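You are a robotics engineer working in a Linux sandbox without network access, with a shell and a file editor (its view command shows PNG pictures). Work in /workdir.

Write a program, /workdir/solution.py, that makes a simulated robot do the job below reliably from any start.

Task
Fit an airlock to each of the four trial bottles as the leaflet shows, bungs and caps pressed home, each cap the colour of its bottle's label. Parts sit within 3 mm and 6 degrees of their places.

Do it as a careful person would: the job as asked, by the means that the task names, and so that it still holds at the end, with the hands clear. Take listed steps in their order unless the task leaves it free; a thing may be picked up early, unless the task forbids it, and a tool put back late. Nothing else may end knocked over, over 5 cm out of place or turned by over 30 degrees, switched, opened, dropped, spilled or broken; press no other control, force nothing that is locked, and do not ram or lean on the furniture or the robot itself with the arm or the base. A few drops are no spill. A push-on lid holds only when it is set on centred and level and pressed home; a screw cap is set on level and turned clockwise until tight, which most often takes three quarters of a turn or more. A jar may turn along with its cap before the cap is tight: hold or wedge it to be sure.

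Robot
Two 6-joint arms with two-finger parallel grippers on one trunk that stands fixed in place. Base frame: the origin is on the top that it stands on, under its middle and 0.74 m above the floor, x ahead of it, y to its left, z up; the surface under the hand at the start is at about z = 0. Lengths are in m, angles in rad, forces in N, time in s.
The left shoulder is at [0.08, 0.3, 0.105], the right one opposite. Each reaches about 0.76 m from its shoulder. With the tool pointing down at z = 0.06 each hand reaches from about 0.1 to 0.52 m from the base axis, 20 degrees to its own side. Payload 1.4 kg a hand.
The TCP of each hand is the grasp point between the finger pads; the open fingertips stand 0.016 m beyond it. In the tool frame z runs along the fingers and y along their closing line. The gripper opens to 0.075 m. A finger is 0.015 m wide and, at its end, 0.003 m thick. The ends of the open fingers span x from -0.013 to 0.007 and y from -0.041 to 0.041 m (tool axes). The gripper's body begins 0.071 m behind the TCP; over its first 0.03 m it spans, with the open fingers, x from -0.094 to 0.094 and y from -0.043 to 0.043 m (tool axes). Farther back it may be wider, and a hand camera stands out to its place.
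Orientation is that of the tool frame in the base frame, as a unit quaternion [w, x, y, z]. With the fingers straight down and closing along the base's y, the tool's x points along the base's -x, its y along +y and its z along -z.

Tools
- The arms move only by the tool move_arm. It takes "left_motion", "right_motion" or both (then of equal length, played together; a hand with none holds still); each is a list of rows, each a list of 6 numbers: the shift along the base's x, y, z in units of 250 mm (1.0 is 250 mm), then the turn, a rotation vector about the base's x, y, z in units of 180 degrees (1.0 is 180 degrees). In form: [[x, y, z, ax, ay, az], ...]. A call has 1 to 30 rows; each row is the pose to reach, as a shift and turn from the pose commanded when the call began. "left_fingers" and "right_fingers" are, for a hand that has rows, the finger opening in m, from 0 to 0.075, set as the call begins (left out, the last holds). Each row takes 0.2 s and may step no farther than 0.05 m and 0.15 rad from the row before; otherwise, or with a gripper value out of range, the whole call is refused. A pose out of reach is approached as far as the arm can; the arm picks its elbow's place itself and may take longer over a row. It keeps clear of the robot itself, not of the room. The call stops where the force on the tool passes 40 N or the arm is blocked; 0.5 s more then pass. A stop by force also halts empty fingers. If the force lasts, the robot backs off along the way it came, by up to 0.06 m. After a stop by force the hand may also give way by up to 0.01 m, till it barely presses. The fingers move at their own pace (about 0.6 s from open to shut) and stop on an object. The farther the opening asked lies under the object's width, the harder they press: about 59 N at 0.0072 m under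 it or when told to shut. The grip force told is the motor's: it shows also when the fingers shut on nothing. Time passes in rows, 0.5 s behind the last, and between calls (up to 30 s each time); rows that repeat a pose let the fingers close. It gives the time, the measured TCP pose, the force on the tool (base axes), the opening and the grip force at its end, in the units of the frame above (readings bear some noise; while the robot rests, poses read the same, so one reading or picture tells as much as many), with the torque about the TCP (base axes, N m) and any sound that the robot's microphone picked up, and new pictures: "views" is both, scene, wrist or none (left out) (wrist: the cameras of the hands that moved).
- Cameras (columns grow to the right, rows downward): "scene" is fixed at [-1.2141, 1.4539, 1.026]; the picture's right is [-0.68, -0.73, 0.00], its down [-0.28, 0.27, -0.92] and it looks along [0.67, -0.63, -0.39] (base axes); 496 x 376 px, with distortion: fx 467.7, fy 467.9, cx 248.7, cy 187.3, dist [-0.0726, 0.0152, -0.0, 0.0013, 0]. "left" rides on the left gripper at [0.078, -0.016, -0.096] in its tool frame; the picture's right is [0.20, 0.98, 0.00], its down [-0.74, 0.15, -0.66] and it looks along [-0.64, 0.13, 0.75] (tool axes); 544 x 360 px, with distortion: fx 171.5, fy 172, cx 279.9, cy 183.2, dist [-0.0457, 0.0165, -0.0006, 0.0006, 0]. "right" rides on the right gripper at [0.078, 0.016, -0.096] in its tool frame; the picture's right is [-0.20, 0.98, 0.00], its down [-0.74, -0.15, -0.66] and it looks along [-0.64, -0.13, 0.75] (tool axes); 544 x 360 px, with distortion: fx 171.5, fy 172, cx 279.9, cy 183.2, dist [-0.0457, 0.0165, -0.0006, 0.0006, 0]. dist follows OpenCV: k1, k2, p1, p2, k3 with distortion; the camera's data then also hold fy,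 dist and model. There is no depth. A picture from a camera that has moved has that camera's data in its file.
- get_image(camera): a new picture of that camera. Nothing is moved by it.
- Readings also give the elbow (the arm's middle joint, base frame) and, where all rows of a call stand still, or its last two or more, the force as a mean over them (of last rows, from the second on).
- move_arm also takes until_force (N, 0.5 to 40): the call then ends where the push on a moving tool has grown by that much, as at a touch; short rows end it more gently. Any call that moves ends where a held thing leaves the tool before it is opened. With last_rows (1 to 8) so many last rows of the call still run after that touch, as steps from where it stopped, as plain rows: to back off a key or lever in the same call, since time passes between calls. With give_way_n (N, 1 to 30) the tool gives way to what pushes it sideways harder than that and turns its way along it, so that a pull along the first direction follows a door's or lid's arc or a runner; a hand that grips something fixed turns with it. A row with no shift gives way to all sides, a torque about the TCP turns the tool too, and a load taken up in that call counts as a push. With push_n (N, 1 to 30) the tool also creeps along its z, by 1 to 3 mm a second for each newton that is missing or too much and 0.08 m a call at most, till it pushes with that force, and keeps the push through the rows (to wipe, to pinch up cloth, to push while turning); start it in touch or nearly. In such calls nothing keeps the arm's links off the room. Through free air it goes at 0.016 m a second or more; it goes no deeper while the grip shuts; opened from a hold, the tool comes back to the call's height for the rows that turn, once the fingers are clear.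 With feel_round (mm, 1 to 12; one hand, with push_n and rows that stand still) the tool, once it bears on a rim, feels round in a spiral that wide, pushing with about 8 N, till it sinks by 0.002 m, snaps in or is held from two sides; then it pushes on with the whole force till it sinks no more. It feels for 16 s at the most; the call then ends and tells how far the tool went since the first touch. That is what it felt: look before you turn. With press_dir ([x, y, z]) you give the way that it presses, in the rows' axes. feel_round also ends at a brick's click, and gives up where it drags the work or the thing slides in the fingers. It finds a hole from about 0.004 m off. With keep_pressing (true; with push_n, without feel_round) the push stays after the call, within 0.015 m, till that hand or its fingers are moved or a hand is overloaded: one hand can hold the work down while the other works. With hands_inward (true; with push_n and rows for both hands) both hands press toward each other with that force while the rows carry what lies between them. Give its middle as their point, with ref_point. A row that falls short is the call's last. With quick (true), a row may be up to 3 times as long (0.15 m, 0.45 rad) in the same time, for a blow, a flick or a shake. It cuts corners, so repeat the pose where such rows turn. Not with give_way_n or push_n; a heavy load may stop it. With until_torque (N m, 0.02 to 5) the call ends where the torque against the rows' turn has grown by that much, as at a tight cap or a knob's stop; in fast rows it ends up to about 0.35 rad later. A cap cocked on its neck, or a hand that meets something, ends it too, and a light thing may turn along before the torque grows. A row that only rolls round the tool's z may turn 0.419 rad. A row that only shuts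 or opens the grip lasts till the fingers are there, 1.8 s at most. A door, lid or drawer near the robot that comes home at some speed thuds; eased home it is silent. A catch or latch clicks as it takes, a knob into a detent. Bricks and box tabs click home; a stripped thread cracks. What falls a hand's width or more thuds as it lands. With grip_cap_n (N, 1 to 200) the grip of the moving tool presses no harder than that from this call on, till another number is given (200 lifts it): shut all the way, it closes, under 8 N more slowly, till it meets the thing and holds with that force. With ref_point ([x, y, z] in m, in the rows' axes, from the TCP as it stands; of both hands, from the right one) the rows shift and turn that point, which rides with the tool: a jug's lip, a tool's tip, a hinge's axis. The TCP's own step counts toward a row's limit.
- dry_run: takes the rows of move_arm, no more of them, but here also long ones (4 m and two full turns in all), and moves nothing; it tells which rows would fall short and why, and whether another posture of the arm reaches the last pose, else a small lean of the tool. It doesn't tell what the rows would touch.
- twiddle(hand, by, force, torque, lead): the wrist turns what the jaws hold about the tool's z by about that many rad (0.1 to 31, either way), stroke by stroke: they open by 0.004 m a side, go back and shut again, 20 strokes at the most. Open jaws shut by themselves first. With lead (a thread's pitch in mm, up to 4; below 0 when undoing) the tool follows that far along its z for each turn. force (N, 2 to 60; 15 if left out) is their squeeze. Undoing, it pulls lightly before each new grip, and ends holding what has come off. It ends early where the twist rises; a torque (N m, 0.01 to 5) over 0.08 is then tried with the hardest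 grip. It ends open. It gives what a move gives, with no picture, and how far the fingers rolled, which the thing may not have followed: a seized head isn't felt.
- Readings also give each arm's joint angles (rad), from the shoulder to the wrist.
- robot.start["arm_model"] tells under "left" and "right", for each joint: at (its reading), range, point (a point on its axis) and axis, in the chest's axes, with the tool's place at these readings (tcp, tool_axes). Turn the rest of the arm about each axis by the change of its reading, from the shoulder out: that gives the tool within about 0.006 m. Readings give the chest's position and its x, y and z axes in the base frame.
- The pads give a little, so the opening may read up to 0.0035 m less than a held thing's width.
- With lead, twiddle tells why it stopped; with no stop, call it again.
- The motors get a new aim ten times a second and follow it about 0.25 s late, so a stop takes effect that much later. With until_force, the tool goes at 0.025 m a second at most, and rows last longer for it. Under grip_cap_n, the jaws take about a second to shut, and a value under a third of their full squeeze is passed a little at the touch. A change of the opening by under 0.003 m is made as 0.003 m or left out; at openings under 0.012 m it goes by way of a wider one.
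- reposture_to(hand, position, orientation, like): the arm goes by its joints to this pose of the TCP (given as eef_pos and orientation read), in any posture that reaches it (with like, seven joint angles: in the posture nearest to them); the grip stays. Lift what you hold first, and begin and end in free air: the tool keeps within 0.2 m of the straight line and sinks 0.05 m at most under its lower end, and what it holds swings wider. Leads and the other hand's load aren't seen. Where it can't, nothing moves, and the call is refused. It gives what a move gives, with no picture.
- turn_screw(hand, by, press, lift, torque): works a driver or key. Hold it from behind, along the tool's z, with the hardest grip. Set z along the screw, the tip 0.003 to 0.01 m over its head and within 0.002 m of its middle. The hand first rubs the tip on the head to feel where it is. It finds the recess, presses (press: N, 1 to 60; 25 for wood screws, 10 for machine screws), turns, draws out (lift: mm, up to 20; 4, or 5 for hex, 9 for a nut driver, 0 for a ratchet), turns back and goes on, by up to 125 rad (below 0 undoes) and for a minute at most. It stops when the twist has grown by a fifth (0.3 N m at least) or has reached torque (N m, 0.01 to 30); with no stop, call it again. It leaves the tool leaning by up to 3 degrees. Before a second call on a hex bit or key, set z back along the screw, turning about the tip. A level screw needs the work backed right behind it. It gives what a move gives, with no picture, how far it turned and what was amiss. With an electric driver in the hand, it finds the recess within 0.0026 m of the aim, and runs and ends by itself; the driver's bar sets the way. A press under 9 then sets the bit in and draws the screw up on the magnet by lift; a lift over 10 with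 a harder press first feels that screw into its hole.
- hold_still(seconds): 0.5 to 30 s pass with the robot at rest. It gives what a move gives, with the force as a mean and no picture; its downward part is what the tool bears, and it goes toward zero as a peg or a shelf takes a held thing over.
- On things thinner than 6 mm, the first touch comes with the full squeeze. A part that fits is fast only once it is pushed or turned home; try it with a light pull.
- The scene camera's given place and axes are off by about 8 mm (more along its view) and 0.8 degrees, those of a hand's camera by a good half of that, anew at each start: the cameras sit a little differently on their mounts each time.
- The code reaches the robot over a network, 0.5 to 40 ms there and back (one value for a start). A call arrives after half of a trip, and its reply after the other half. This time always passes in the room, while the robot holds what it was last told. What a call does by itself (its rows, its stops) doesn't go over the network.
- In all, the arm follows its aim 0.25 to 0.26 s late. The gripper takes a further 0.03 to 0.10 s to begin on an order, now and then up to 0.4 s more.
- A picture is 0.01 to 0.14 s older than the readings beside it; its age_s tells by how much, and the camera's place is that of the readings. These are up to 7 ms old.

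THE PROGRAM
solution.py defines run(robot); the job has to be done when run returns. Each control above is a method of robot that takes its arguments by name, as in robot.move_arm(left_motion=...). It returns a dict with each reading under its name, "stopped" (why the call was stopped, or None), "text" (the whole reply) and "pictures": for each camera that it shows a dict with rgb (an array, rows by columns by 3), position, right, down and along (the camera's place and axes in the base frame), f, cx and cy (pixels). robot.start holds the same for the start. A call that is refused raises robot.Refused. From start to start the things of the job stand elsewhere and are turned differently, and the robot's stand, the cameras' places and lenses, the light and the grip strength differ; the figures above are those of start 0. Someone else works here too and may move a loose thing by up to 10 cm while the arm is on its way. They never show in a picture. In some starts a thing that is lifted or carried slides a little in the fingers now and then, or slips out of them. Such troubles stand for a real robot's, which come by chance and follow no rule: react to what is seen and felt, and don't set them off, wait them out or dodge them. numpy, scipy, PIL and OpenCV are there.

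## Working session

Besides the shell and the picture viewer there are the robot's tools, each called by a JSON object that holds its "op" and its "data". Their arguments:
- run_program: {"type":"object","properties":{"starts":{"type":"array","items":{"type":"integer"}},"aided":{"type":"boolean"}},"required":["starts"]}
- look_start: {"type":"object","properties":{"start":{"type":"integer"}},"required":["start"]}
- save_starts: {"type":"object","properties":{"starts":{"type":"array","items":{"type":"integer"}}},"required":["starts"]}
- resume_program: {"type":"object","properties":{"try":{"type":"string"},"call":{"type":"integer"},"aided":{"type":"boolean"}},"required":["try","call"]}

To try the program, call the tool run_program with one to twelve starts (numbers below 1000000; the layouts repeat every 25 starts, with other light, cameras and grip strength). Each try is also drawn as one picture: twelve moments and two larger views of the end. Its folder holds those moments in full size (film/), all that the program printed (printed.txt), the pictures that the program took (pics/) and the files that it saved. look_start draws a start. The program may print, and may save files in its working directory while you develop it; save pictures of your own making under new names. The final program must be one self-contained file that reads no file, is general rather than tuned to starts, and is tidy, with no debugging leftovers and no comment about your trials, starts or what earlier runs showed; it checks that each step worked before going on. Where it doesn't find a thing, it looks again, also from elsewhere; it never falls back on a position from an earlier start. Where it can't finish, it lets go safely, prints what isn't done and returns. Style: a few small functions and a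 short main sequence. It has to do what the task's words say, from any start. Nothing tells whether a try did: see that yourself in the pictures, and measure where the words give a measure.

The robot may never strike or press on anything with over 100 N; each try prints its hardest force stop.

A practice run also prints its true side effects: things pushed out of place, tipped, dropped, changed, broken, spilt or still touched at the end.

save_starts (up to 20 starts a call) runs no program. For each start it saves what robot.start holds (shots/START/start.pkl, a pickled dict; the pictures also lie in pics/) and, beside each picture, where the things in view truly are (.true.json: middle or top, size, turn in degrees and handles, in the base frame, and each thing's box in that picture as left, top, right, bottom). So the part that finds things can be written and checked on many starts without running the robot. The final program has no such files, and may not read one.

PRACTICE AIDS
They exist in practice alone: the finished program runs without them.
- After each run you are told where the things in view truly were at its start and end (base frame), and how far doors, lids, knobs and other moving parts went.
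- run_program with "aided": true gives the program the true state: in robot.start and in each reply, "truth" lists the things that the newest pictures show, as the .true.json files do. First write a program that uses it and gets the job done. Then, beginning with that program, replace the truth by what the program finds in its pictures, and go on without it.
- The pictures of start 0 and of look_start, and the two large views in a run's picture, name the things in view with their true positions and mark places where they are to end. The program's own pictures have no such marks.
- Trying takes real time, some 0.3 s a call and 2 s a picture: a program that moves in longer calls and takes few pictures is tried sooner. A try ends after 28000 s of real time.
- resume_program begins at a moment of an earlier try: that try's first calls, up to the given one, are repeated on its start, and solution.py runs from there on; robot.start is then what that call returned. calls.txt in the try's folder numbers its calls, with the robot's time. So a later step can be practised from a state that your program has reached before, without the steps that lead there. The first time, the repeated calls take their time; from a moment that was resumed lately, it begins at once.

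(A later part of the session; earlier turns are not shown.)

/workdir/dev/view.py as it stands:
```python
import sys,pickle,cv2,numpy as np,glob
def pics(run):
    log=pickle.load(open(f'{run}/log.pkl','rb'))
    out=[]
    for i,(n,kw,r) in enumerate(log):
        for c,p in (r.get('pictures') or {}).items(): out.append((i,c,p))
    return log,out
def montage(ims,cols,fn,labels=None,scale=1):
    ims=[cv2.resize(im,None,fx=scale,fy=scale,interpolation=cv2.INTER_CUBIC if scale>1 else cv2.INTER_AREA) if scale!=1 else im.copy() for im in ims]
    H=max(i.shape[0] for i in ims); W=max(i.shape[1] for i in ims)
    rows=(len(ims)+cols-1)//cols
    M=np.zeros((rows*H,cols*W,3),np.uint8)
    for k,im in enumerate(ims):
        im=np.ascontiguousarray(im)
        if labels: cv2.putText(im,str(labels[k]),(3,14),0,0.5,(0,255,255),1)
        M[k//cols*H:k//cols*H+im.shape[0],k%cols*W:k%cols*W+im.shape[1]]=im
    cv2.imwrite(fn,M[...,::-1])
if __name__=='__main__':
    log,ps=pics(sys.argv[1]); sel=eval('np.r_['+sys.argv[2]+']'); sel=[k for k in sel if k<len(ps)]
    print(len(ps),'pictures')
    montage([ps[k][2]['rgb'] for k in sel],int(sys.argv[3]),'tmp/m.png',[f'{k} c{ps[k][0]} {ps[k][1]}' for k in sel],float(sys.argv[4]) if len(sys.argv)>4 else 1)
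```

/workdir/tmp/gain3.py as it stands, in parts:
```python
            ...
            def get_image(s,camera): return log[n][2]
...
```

View /workdir/tmp/m.png

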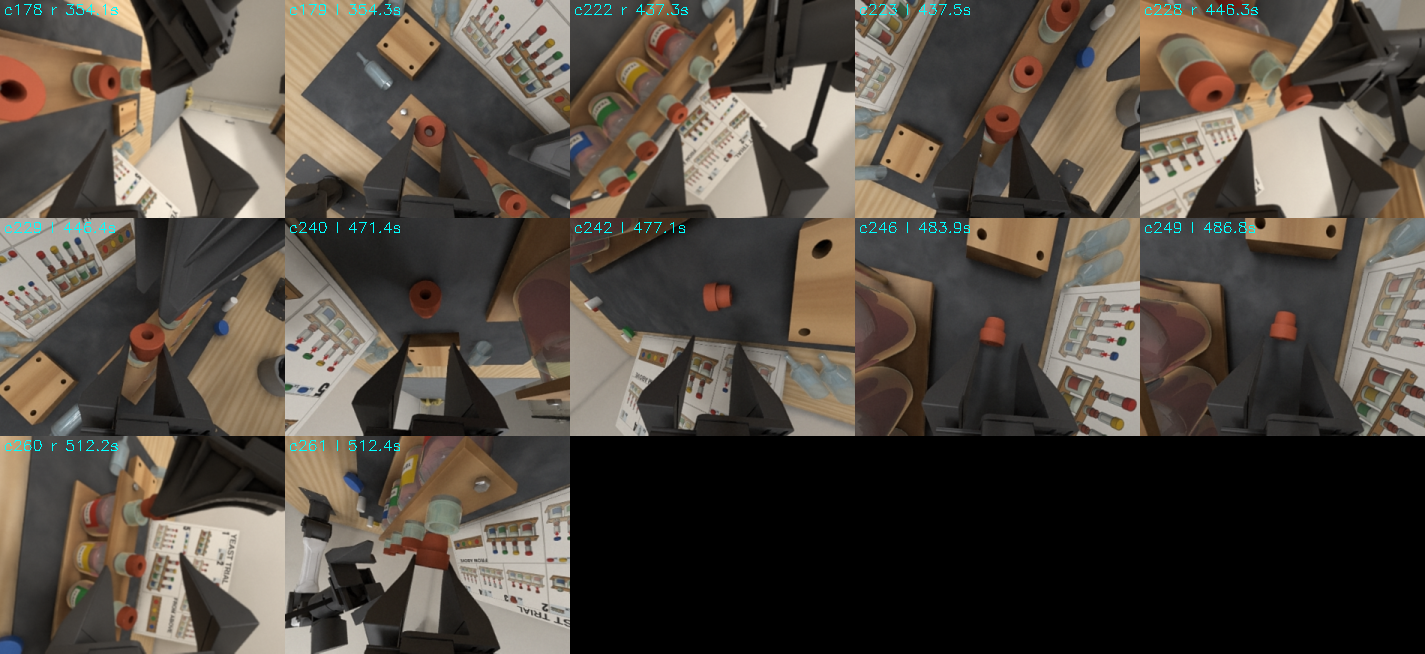

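```bash
cd /workdir; awk 'NR>=179 && NR<=222 {printf "%s:%.1f ", $1, $2-p} {p=$2}' runs/055_start620/calls.txt; cat > solution.py <<'E'
def run(robot):
    s = robot.start
    print({k[5:]: s[k] for k in ("left_eef_pos", "left_orientation", "left_gripper_width", "left_wrist_force")}, s.get("stopped"), s.get("heard"))
    seen = {}
    for reply in [robot.get_image(camera=c) for c in ("scene", "left", "right")]:
        for t in reply.get("truth") or []:
            if "stand" in t["name"] or "bung" in t["name"] and t["centre"][1] > 0.19:
                seen[t["name"]] = t["centre"], t["tilt"], t["yaw"]
    print(seen)
E
```

```text
179:0.2 180:2.5 181:1.5 182:1.5 183:1.8 184:2.9 185:1.5 186:2.9 187:2.2 188:2.0 189:2.2 190:1.5 191:1.3 192:2.1 193:1.1 194:1.6 195:1.5 196:1.5 197:1.6 198:1.5 199:1.5 200:1.6 201:1.5 202:1.5 203:1.5 204:1.6 205:1.5 206:1.5 207:1.6 208:2.3 209:2.0 210:1.5 211:2.1 212:1.6 213:1.3 214:1.1 215:1.9 216:5.6 217:6.5 218:2.2 219:1.5 220:3.2 221:1.7 222:0.0 
```

{"op": "resume_program", "data": {"try": "055_start620", "call": 184, "aided": true}}

```text
start 620: the program ran to its end; ended at 365 s after 3 calls; force stops 0; side effects: air bung3 is still touched; picture: runs/056_start620/film.png
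truly, at the start (base frame, m): airlock body middle [0.339, 0.388, 0.026], turned -8.0 degrees; inner cup middle [0.239, -0.237, 0.028], turned -39.0 degrees; airlock body middle [0.553, 0.373, 0.017], turned -58.0 degrees; inner cup middle [0.207, -0.096, 0.028], turned -153.0 degrees; airlock body middle [0.562, 0.335, 0.017], turned -54.0 degrees; inner cup middle [0.397, -0.194, 0.028], turned -6.0 degrees; airlock body middle [0.514, 0.456, 0.026], turned -60.0 degrees; inner cup middle [0.551, -0.264, 0.01], turned 93.0 degrees; bored bung middle [0.28, 0.335, 0.025], turned -168.0 degrees; red airlock cap middle [0.407, -0.292, 0.013], turned 137.0 degrees; bored bung middle [0.218, 0.434, 0.025], turned 42.0 degrees; yellow airlock cap middle [0.257, -0.29, 0.014], turned -1.0 degrees; bored bung middle [0.322, 0.464, 0.025], turned -168.0 degrees; green airlock cap middle [0.513, -0.172, 0.017], turned -150.0 degrees; bored bung middle [0.172, 0.361, 0.015], turned -96.0 degrees; blue airlock cap middle [0.188, -0.022, 0.014], turned -11.0 degrees
truly, at the end (base frame, m): airlock body middle [0.339, 0.388, 0.026], turned -8.0 degrees; inner cup middle [0.239, -0.237, 0.028], turned -39.0 degrees; airlock body middle [0.553, 0.373, 0.017], turned -58.0 degrees; inner cup middle [0.207, -0.096, 0.028], turned -153.0 degrees; airlock body middle [0.562, 0.335, 0.017], turned -54.0 degrees; inner cup middle [0.397, -0.194, 0.028], turned -6.0 degrees; airlock body middle [0.514, 0.457, 0.026], turned -60.0 degrees; inner cup middle [0.551, -0.264, 0.01], turned 93.0 degrees; bored bung middle [0.3, 0.139, 0.146], turned -79.0 degrees; red airlock cap middle [0.407, -0.292, 0.013], turned 137.0 degrees; bored bung middle [0.297, -0.021, 0.146], turned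 -44.0 degrees; yellow airlock cap middle [0.257, -0.29, 0.014], turned -1.0 degrees; bored bung middle [0.299, 0.059, 0.146], turned 90.0 degrees; green airlock cap middle [0.513, -0.172, 0.017], turned -150.0 degrees; bored bung middle [0.304, 0.22, 0.156], turned 90.0 degrees; blue airlock cap middle [0.188, -0.022, 0.014], turned -11.0 degrees
{'eef_pos': [0.3073, 0.2263, 0.1775], 'orientation': [-0.107, 0.889, 0.267, 0.355], 'gripper_width': 0.0321, 'wrist_force': [3.7, 0.7, 1.7]} None None
{'bored bung': ([0.304, 0.22, 0.156], 28, 90.0), 'yeast trial stand': ([0.299, 0.099, 0.078], 0, -91.0)}
```

{"op": "resume_program", "data": {"try": "055_start620", "call": 179, "aided": true}}

```text
start 620: the program ran to its end; ended at 354 s after 3 calls; force stops 0; side effects: air bung3 is still touched; picture: runs/057_start620/film.png
truly, at the start (base frame, m): airlock body middle [0.339, 0.388, 0.026], turned -8.0 degrees; inner cup middle [0.239, -0.237, 0.028], turned -39.0 degrees; airlock body middle [0.553, 0.373, 0.017], turned -58.0 degrees; inner cup middle [0.207, -0.096, 0.028], turned -153.0 degrees; airlock body middle [0.562, 0.335, 0.017], turned -54.0 degrees; inner cup middle [0.397, -0.194, 0.028], turned -6.0 degrees; airlock body middle [0.514, 0.456, 0.026], turned -60.0 degrees; inner cup middle [0.551, -0.264, 0.01], turned 93.0 degrees; bored bung middle [0.28, 0.335, 0.025], turned -168.0 degrees; red airlock cap middle [0.407, -0.292, 0.013], turned 137.0 degrees; bored bung middle [0.218, 0.434, 0.025], turned 42.0 degrees; yellow airlock cap middle [0.257, -0.29, 0.014], turned -1.0 degrees; bored bung middle [0.322, 0.464, 0.025], turned -168.0 degrees; green airlock cap middle [0.513, -0.172, 0.017], turned -150.0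 degrees; bored bung middle [0.172, 0.361, 0.015], turned -96.0 degrees; blue airlock cap middle [0.188, -0.022, 0.014], turned -11.0 degrees
truly, at the end (base frame, m): airlock body middle [0.339, 0.388, 0.026], turned -8.0 degrees; inner cup middle [0.239, -0.237, 0.028], turned -39.0 degrees; airlock body middle [0.553, 0.373, 0.017], turned -58.0 degrees; inner cup middle [0.207, -0.096, 0.028], turned -153.0 degrees; airlock body middle [0.562, 0.335, 0.017], turned -54.0 degrees; inner cup middle [0.397, -0.194, 0.028], turned -6.0 degrees; airlock body middle [0.514, 0.457, 0.026], turned -60.0 degrees; inner cup middle [0.551, -0.264, 0.01], turned 93.0 degrees; bored bung middle [0.3, 0.139, 0.146], turned -79.0 degrees; red airlock cap middle [0.407, -0.292, 0.013], turned 137.0 degrees; bored bung middle [0.297, -0.021, 0.146], turned -44.0 degrees; yellow airlock cap middle [0.257, -0.29, 0.014], turned -1.0 degrees; bored bung middle [0.299, 0.059, 0.146], turned 90.0 degrees; green airlock cap middle [0.513, -0.172, 0.017], turned -150.0 degrees; bored bung middle [0.299, 0.22, 0.17], turned 81.0 degrees; blue airlock cap middle [0.188, -0.022, 0.014], turned -11.0 degrees
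{'eef_pos': [0.3005, 0.2254, 0.1937], 'orientation': [-0.094, 0.902, 0.267, 0.326], 'gripper_width': 0.0325, 'wrist_force': [0.8, 0.8, 1.5]} None None
{'bored bung': ([0.299, 0.22, 0.17], 6, 81.0)}
```

```bash
cd /workdir && export PYTHONPATH=dev:$PYTHONPATH; python3 - <<'E'
import cv2,glob,os
from view import montage
run='055_start620'
calls=[l.split() for l in open(f'runs/{run}/calls.txt') if l[0].isdigit()]
g=[c for c in calls if c[-1]=='get_image']
fs=sorted(f for f in glob.glob(f'runs/{run}/pics/*.png') if not os.path.basename(f).startswith('000'))
d={int(c[0]):f for f,c in zip(fs,g)}
ims=[cv2.imread(d[n])[20:250,150:420,::-1] for n in (159,162,168,178,179)]
montage(ims,3,'tmp/m.png',['159','162','168','178','179'],1.7)
E
```

```text
(no output)
```

View /workdir/tmp/m.png

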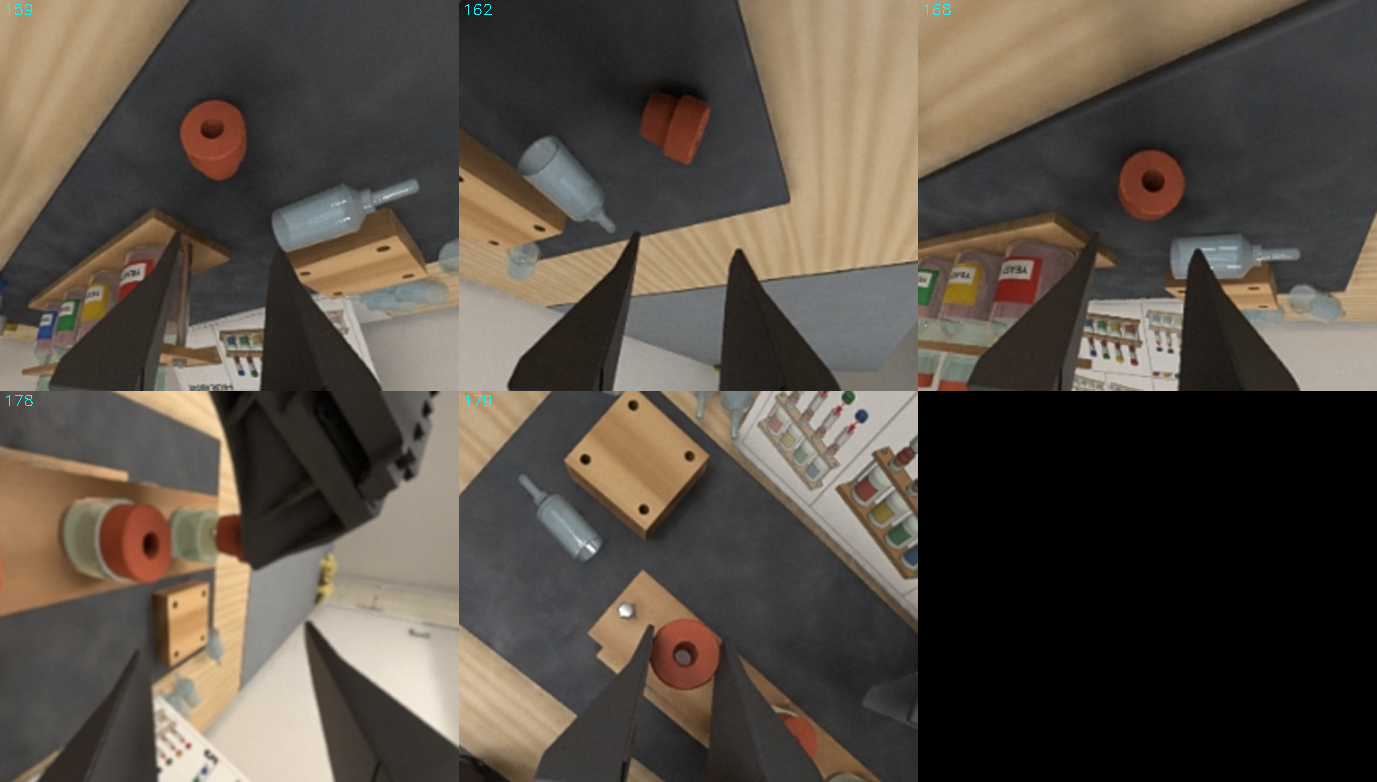

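```bash
cd /workdir; awk 'NR>=79 && NR<=148 {printf "%s:%.1f%s ", $1, $2-p, ($4=="get_image"?"i":"")} {p=$2}' runs/055_start620/calls.txt; cat > solution.py <<'E'
def run(robot):
    s = robot.start
    print({k[5:]: s[k] for k in ("left_eef_pos", "left_orientation", "left_gripper_width", "left_wrist_force")}, s.get("stopped"), s.get("heard"))
    seen = {}
    for reply in [robot.get_image(camera=c) for c in ("scene", "left", "right")]:
        for t in reply.get("truth") or []:
            if "stand" in t["name"] or "bung" in t["name"] and t["centre"][2] > 0.1:
                seen[t["name"][-5:], round(t["centre"][1], 2)] = t["centre"], t["tilt"], t["yaw"]
    print(*seen.values())
E
```

```text
79:0.1i 80:2.3 81:1.5 82:1.5 83:2.3 84:0.9 85:1.5 86:1.4 87:1.7 88:1.1 89:1.2 90:1.1 91:1.9 92:5.1 93:0.0i 94:2.0 95:1.5 96:3.0 97:1.9 98:4.4 99:1.8 100:2.0 101:1.7 102:0.0i 103:0.1i 104:2.4 105:1.6 106:1.5 107:1.5 108:1.5 109:1.8 110:0.9 111:1.3 112:1.2 113:1.7 114:1.1 115:1.1 116:1.4 117:1.5 118:2.5 119:1.9 120:0.0i 121:2.0 122:1.6 123:2.9 124:1.9 125:4.6 126:1.7 127:1.5 128:6.2 129:4.8 130:0.0i 131:0.1i 132:2.6 133:1.5 134:1.5 135:1.5 136:1.6 137:2.2 138:1.0 139:1.3 140:1.6 141:1.6 142:1.1 143:1.1 144:1.1 145:4.9 146:1.9 147:3.7 148:0.1i 
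```

{"op": "resume_program", "data": {"try": "055_start620", "call": 131, "aided": true}}

```text
start 620: the program ran to its end; ended at 257 s after 3 calls; force stops 0; side effects: air bung0 is still touched; picture: runs/058_start620/film.png
truly, at the start (base frame, m): airlock body middle [0.339, 0.388, 0.026], turned -8.0 degrees; inner cup middle [0.239, -0.237, 0.028], turned -39.0 degrees; airlock body middle [0.553, 0.373, 0.017], turned -58.0 degrees; inner cup middle [0.207, -0.096, 0.028], turned -153.0 degrees; airlock body middle [0.562, 0.335, 0.017], turned -54.0 degrees; inner cup middle [0.397, -0.194, 0.028], turned -6.0 degrees; airlock body middle [0.514, 0.456, 0.026], turned -60.0 degrees; inner cup middle [0.551, -0.264, 0.01], turned 93.0 degrees; bored bung middle [0.28, 0.335, 0.025], turned -168.0 degrees; red airlock cap middle [0.407, -0.292, 0.013], turned 137.0 degrees; bored bung middle [0.218, 0.434, 0.025], turned 42.0 degrees; yellow airlock cap middle [0.257, -0.29, 0.014], turned -1.0 degrees; bored bung middle [0.322, 0.464, 0.025], turned -168.0 degrees; green airlock cap middle [0.513, -0.172, 0.017], turned -150.0 degrees; bored bung middle [0.172, 0.361, 0.015], turned -96.0 degrees; blue airlock cap middle [0.188, -0.022, 0.014], turned -11.0 degrees
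truly, at the end (base frame, m): airlock body middle [0.339, 0.388, 0.026], turned -8.0 degrees; inner cup middle [0.239, -0.237, 0.028], turned -39.0 degrees; airlock body middle [0.553, 0.373, 0.017], turned -58.0 degrees; airlock body middle [0.562, 0.335, 0.017], turned -54.0 degrees; inner cup middle [0.397, -0.194, 0.028], turned -6.0 degrees; airlock body middle [0.514, 0.457, 0.026], turned -60.0 degrees; inner cup middle [0.551, -0.264, 0.01], turned 93.0 degrees; bored bung middle [0.298, 0.139, 0.168], turned -80.0 degrees; red airlock cap middle [0.407, -0.292, 0.013], turned 137.0 degrees; bored bung middle [0.297, -0.021, 0.146], turned -44.0 degrees; yellow airlock cap middle [0.257, -0.29, 0.014], turned -1.0 degrees; bored bung middle [0.299, 0.059, 0.146], turned 90.0 degrees; green airlock cap middle [0.513, -0.172, 0.017], turned -150.0 degrees; bored bung middle [0.172, 0.361, 0.015], turned -96.0 degrees; blue airlock cap middle [0.188, -0.022, 0.014], turned -11.0 degrees; yeast trial stand middle [0.299, 0.099, 0.078], turned -91.0 degrees
{'eef_pos': [0.2985, 0.141, 0.1888], 'orientation': [0.249, -0.113, 0.962, 0.021], 'gripper_width': 0.0296, 'wrist_force': [1.3, 0.2, 1.7]} None None
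([0.298, 0.139, 0.168], 1, -80.0) ([0.297, -0.021, 0.146], 0, -44.0) ([0.299, 0.059, 0.146], 0, 90.0) ([0.299, 0.099, 0.078], 0, -91.0)
```

```bash
cd /workdir && cat dev/probe2.py && cat dev/build.sh && ls runs | tail -30 && md5sum final_v11.py solution.py && wc -l src/*.py
```

```text
def run(robot):
    seen = {}
    def note(reply):
        for t in reply.get("truth") or []:
            if t["centre"][2] > 0.14:
                seen[t["name"].split()[-1], round(t["centre"][1] / 0.02)] = t
    note(robot.start)
    for _ in range(3):
        rows = lambda s: [[0, 0, 0, 0, 0, s * 0.04 * i] for i in range(1, 5)]
        note(robot.move_arm(right_motion=rows(1), left_motion=rows(-1), views="both"))
    print(len(seen), "parts; tilts", sorted({t["tilt"] for t in seen.values()}))
    print(*[f'{k[0]} {[round(1000 * c) for c in t["centre"]]};' for k, t in sorted(seen.items()) if k[0] == "cup"])
#!/bin/bash
# usage: build.sh [dev tail files]
cd /workdir; python3 - "$@" <<'P'
import glob,sys
s='\n\n'.join(open(f).read() for f in sorted(glob.glob('src/*_*.py')))
for f in sys.argv[1:]: s+=open(f).read()
open('solution.py','w').write(s); compile(s,'solution.py','exec')
P
045_start521
045_start522
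045_start523
045_start524
046_start520
047_start516
048_start521
049_start524
050_start513
051_start514
052_start519
053_start517
054_start517
054_start519
054_start520
055_start614
055_start615
055_start616
055_start617
055_start618
055_start619
055_start620
055_start621
055_start622
055_start623
055_start624
055_start625
056_start620
057_start620
058_start620
cb4077659a2c782701ff46405ee28e76  final_v11.py
afe40ec4b5028fd2b16470d2201c124b  solution.py
  136 src/a_geometry.py
  125 src/b_shapes.py
  241 src/c_vision.py
  262 src/d_parts.py
  230 src/e_arms.py
   62 src/f_routes.py
   28 src/g_survey.py
  110 src/h_grasps.py
  148 src/i_bench.py
  253 src/j_skills.py
   72 src/k_checks.py
   95 src/l_main.py
 1762 total
```

```bash
cd /workdir && cp dev/probe2.py solution.py && tail -2 runs/055_start614/calls.txt | cut -c1-200 && tail -1 runs/055_start616/calls.txt | cut -c1-200 && tail -1 runs/055_start620/calls.txt | cut -c1-200
```

```text
703 1396.2 s move_arm
704 1398.2 s move_arm
635 1288.9 s move_arm
801 1615.5 s move_arm
```

{"op": "resume_program", "data": {"try": "055_start614", "call": 704, "aided": true}}

```text
start 614: the program ran to its end; ended at 1401 s after 3 calls; force stops 0; side effects: none; picture: runs/059_start614/film.png
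truly, at the start (base frame, m): airlock body middle [0.245, 0.441, 0.046], turned 173.0 degrees; inner cup middle [0.176, -0.163, 0.01], turned -87.0 degrees; airlock body middle [0.391, 0.382, 0.026], turned 98.0 degrees; inner cup middle [0.328, -0.288, 0.028], turned -39.0 degrees; airlock body middle [0.205, 0.273, 0.026], turned 25.0 degrees; inner cup middle [0.398, -0.349, 0.01], turned -1.0 degrees; airlock body middle [0.331, 0.396, 0.026], turned 148.0 degrees; inner cup middle [0.408, -0.282, 0.028], turned -127.0 degrees; red airlock cap middle [0.464, -0.234, 0.017], turned 69.0 degrees; bored bung middle [0.207, 0.347, 0.025], turned 45.0 degrees; yellow airlock cap middle [0.389, -0.211, 0.017], turned 149.0 degrees; bored bung middle [0.327, 0.308, 0.025], turned 127.0 degrees; green airlock cap middle [0.314, -0.227, 0.017], turned -121.0 degrees; bored bung middle [0.474, 0.419, 0.025], turned -177.0 degrees; blue airlock cap middle [0.472, -0.32, 0.017], turned 25.0 degrees; black work board middle [0.355, 0.05, 0.018], turned -90.0 degrees
truly, at the end (base frame, m): airlock body middle [0.295, -0.07, 0.181], turned -176.0 degrees; inner cup middle [0.296, 0.09, 0.197], turned 156.0 degrees; airlock body middle [0.295, 0.17, 0.181], turned -3.0 degrees; airlock body middle [0.295, 0.09, 0.181], turned 111.0 degrees; inner cup middle [0.295, 0.17, 0.197], turned 134.0 degrees; inner cup middle [0.297, -0.071, 0.197], turned 32.0 degrees; bored bung middle [0.295, 0.17, 0.146], turned -103.0 degrees; red airlock cap middle [0.295, 0.17, 0.224], turned 59.0 degrees; bored bung middle [0.295, -0.07, 0.146], turned -64.0 degrees; yellow airlock cap middle [0.295, 0.09, 0.224], turned 132.0 degrees; bored bung middle [0.295, 0.09, 0.146], turned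 130.0 degrees; blue airlock cap middle [0.295, -0.07, 0.224], turned 45.0 degrees; yeast trial stand middle [0.295, 0.05, 0.078], turned -90.0 degrees
16 parts; tilts [0]
cup [297, -71, 197]; cup [295, 9, 197]; cup [296, 90, 197]; cup [295, 170, 197];
```

{"op": "resume_program", "data": {"try": "055_start616", "call": 635, "aided": true}}

```text
start 616: the program ran to its end; ended at 1292 s after 3 calls; force stops 0; side effects: none; picture: runs/060_start616/film.png
truly, at the start (base frame, m): airlock body middle [0.429, 0.392, 0.026], turned 121.0 degrees; inner cup middle [0.258, -0.213, 0.028], turned 54.0 degrees; airlock body middle [0.301, 0.278, 0.026], turned 22.0 degrees; inner cup middle [0.408, -0.171, 0.028], turned 31.0 degrees; airlock body middle [0.498, 0.325, 0.026], turned 3.0 degrees; inner cup middle [0.264, -0.313, 0.028], turned -107.0 degrees; airlock body middle [0.354, 0.443, 0.046], turned 121.0 degrees; inner cup middle [0.251, -0.167, 0.028], turned 117.0 degrees; bored bung middle [0.206, -0.07, 0.025], turned -57.0 degrees; red airlock cap middle [0.478, -0.211, 0.017], turned 49.0 degrees; bored bung middle [0.24, 0.288, 0.025], turned -49.0 degrees; yellow airlock cap middle [0.472, -0.339, 0.014], turned 111.0 degrees; bored bung middle [0.199, 0.417, 0.025], turned -74.0 degrees; green airlock cap middle [0.364, -0.338, 0.014], turned -66.0 degrees; bored bung middle [0.342, 0.337, 0.025], turned 120.0 degrees; blue airlock cap middle [0.395, -0.245, 0.017], turned -90.0 degrees
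truly, at the end (base frame, m): airlock body middle [0.295, 0.01, 0.181], turned 48.0 degrees; inner cup middle [0.295, 0.089, 0.197], turned 28.0 degrees; airlock body middle [0.295, 0.09, 0.181], turned 110.0 degrees; airlock body middle [0.295, 0.17, 0.181], turned 83.0 degrees; airlock body middle [0.295, -0.07, 0.181], turned 156.0 degrees; inner cup middle [0.295, 0.169, 0.197], turned 47.0 degrees; bored bung middle [0.295, 0.17, 0.146], turned -138.0 degrees; red airlock cap middle [0.295, 0.17, 0.224], turned 22.0 degrees; bored bung middle [0.295, 0.09, 0.146], turned 19.0 degrees; yellow airlock cap middle [0.295, 0.09, 0.224], turned -90.0 degrees; bored bung middle [0.295, -0.07, 0.146], turned 109.0 degrees; green airlock cap middle [0.295, 0.01, 0.224], turned 80.0 degrees; bored bung middle [0.295, 0.01, 0.146], turned 18.0 degrees; blue airlock cap middle [0.295, -0.07, 0.224], turned -68.0 degrees; yeast trial stand middle [0.295, 0.05, 0.078], turned -90.0 degrees; black work board middle [0.355, 0.05, 0.018], turned -90.0 degrees
16 parts; tilts [0]
cup [296, -70, 197]; cup [294, 10, 197]; cup [295, 89, 197]; cup [295, 169, 197];
```

{"op": "resume_program", "data": {"try": "055_start620", "call": 801, "aided": true}}

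```text
start 620: the program ran to its end; ended at 1619 s after 3 calls; force stops 1, the hardest at 41 N; side effects: none; picture: runs/061_start620/film.png
truly, at the start (base frame, m): airlock body middle [0.339, 0.388, 0.026], turned -8.0 degrees; inner cup middle [0.239, -0.237, 0.028], turned -39.0 degrees; airlock body middle [0.553, 0.373, 0.017], turned -58.0 degrees; inner cup middle [0.207, -0.096, 0.028], turned -153.0 degrees; airlock body middle [0.562, 0.335, 0.017], turned -54.0 degrees; inner cup middle [0.397, -0.194, 0.028], turned -6.0 degrees; airlock body middle [0.514, 0.456, 0.026], turned -60.0 degrees; inner cup middle [0.551, -0.264, 0.01], turned 93.0 degrees; bored bung middle [0.28, 0.335, 0.025], turned -168.0 degrees; red airlock cap middle [0.407, -0.292, 0.013], turned 137.0 degrees; bored bung middle [0.218, 0.434, 0.025], turned 42.0 degrees; yellow airlock cap middle [0.257, -0.29, 0.014], turned -1.0 degrees; bored bung middle [0.322, 0.464, 0.025], turned -168.0 degrees; green airlock cap middle [0.513, -0.172, 0.017], turned -150.0 degrees; bored bung middle [0.172, 0.361, 0.015], turned -96.0 degrees; blue airlock cap middle [0.188, -0.022, 0.014], turned -11.0 degrees
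truly, at the end (base frame, m): airlock body middle [0.298, 0.058, 0.181], turned 63.0 degrees; inner cup middle [0.298, 0.138, 0.197], turned -3.0 degrees; airlock body middle [0.3, 0.138, 0.181], turned -107.0 degrees; airlock body middle [0.302, 0.219, 0.181], turned 175.0 degrees; inner cup middle [0.297, 0.058, 0.197], turned 93.0 degrees; airlock body middle [0.297, -0.022, 0.181], turned 84.0 degrees; inner cup middle [0.301, 0.218, 0.197], turned 145.0 degrees; bored bung middle [0.3, 0.138, 0.146], turned -79.0 degrees; red airlock cap middle [0.302, 0.219, 0.224], turned -67.0 degrees; bored bung middle [0.297, -0.022, 0.146], turned -43.0 degrees; yellow airlock cap middle [0.3, 0.138, 0.224], turned 142.0 degrees; bored bung middle [0.298, 0.058, 0.146], turned 90.0 degrees; green airlock cap middle [0.298, 0.058, 0.224], turned -163.0 degrees; bored bung middle [0.302, 0.218, 0.146], turned -15.0 degrees; blue airlock cap middle [0.297, -0.022, 0.224], turned -112.0 degrees; yeast trial stand middle [0.299, 0.098, 0.078], turned -91.0 degrees
16 parts; tilts [0]
cup [296, -22, 197]; cup [297, 58, 197]; cup [298, 138, 197]; cup [301, 218, 197];
```

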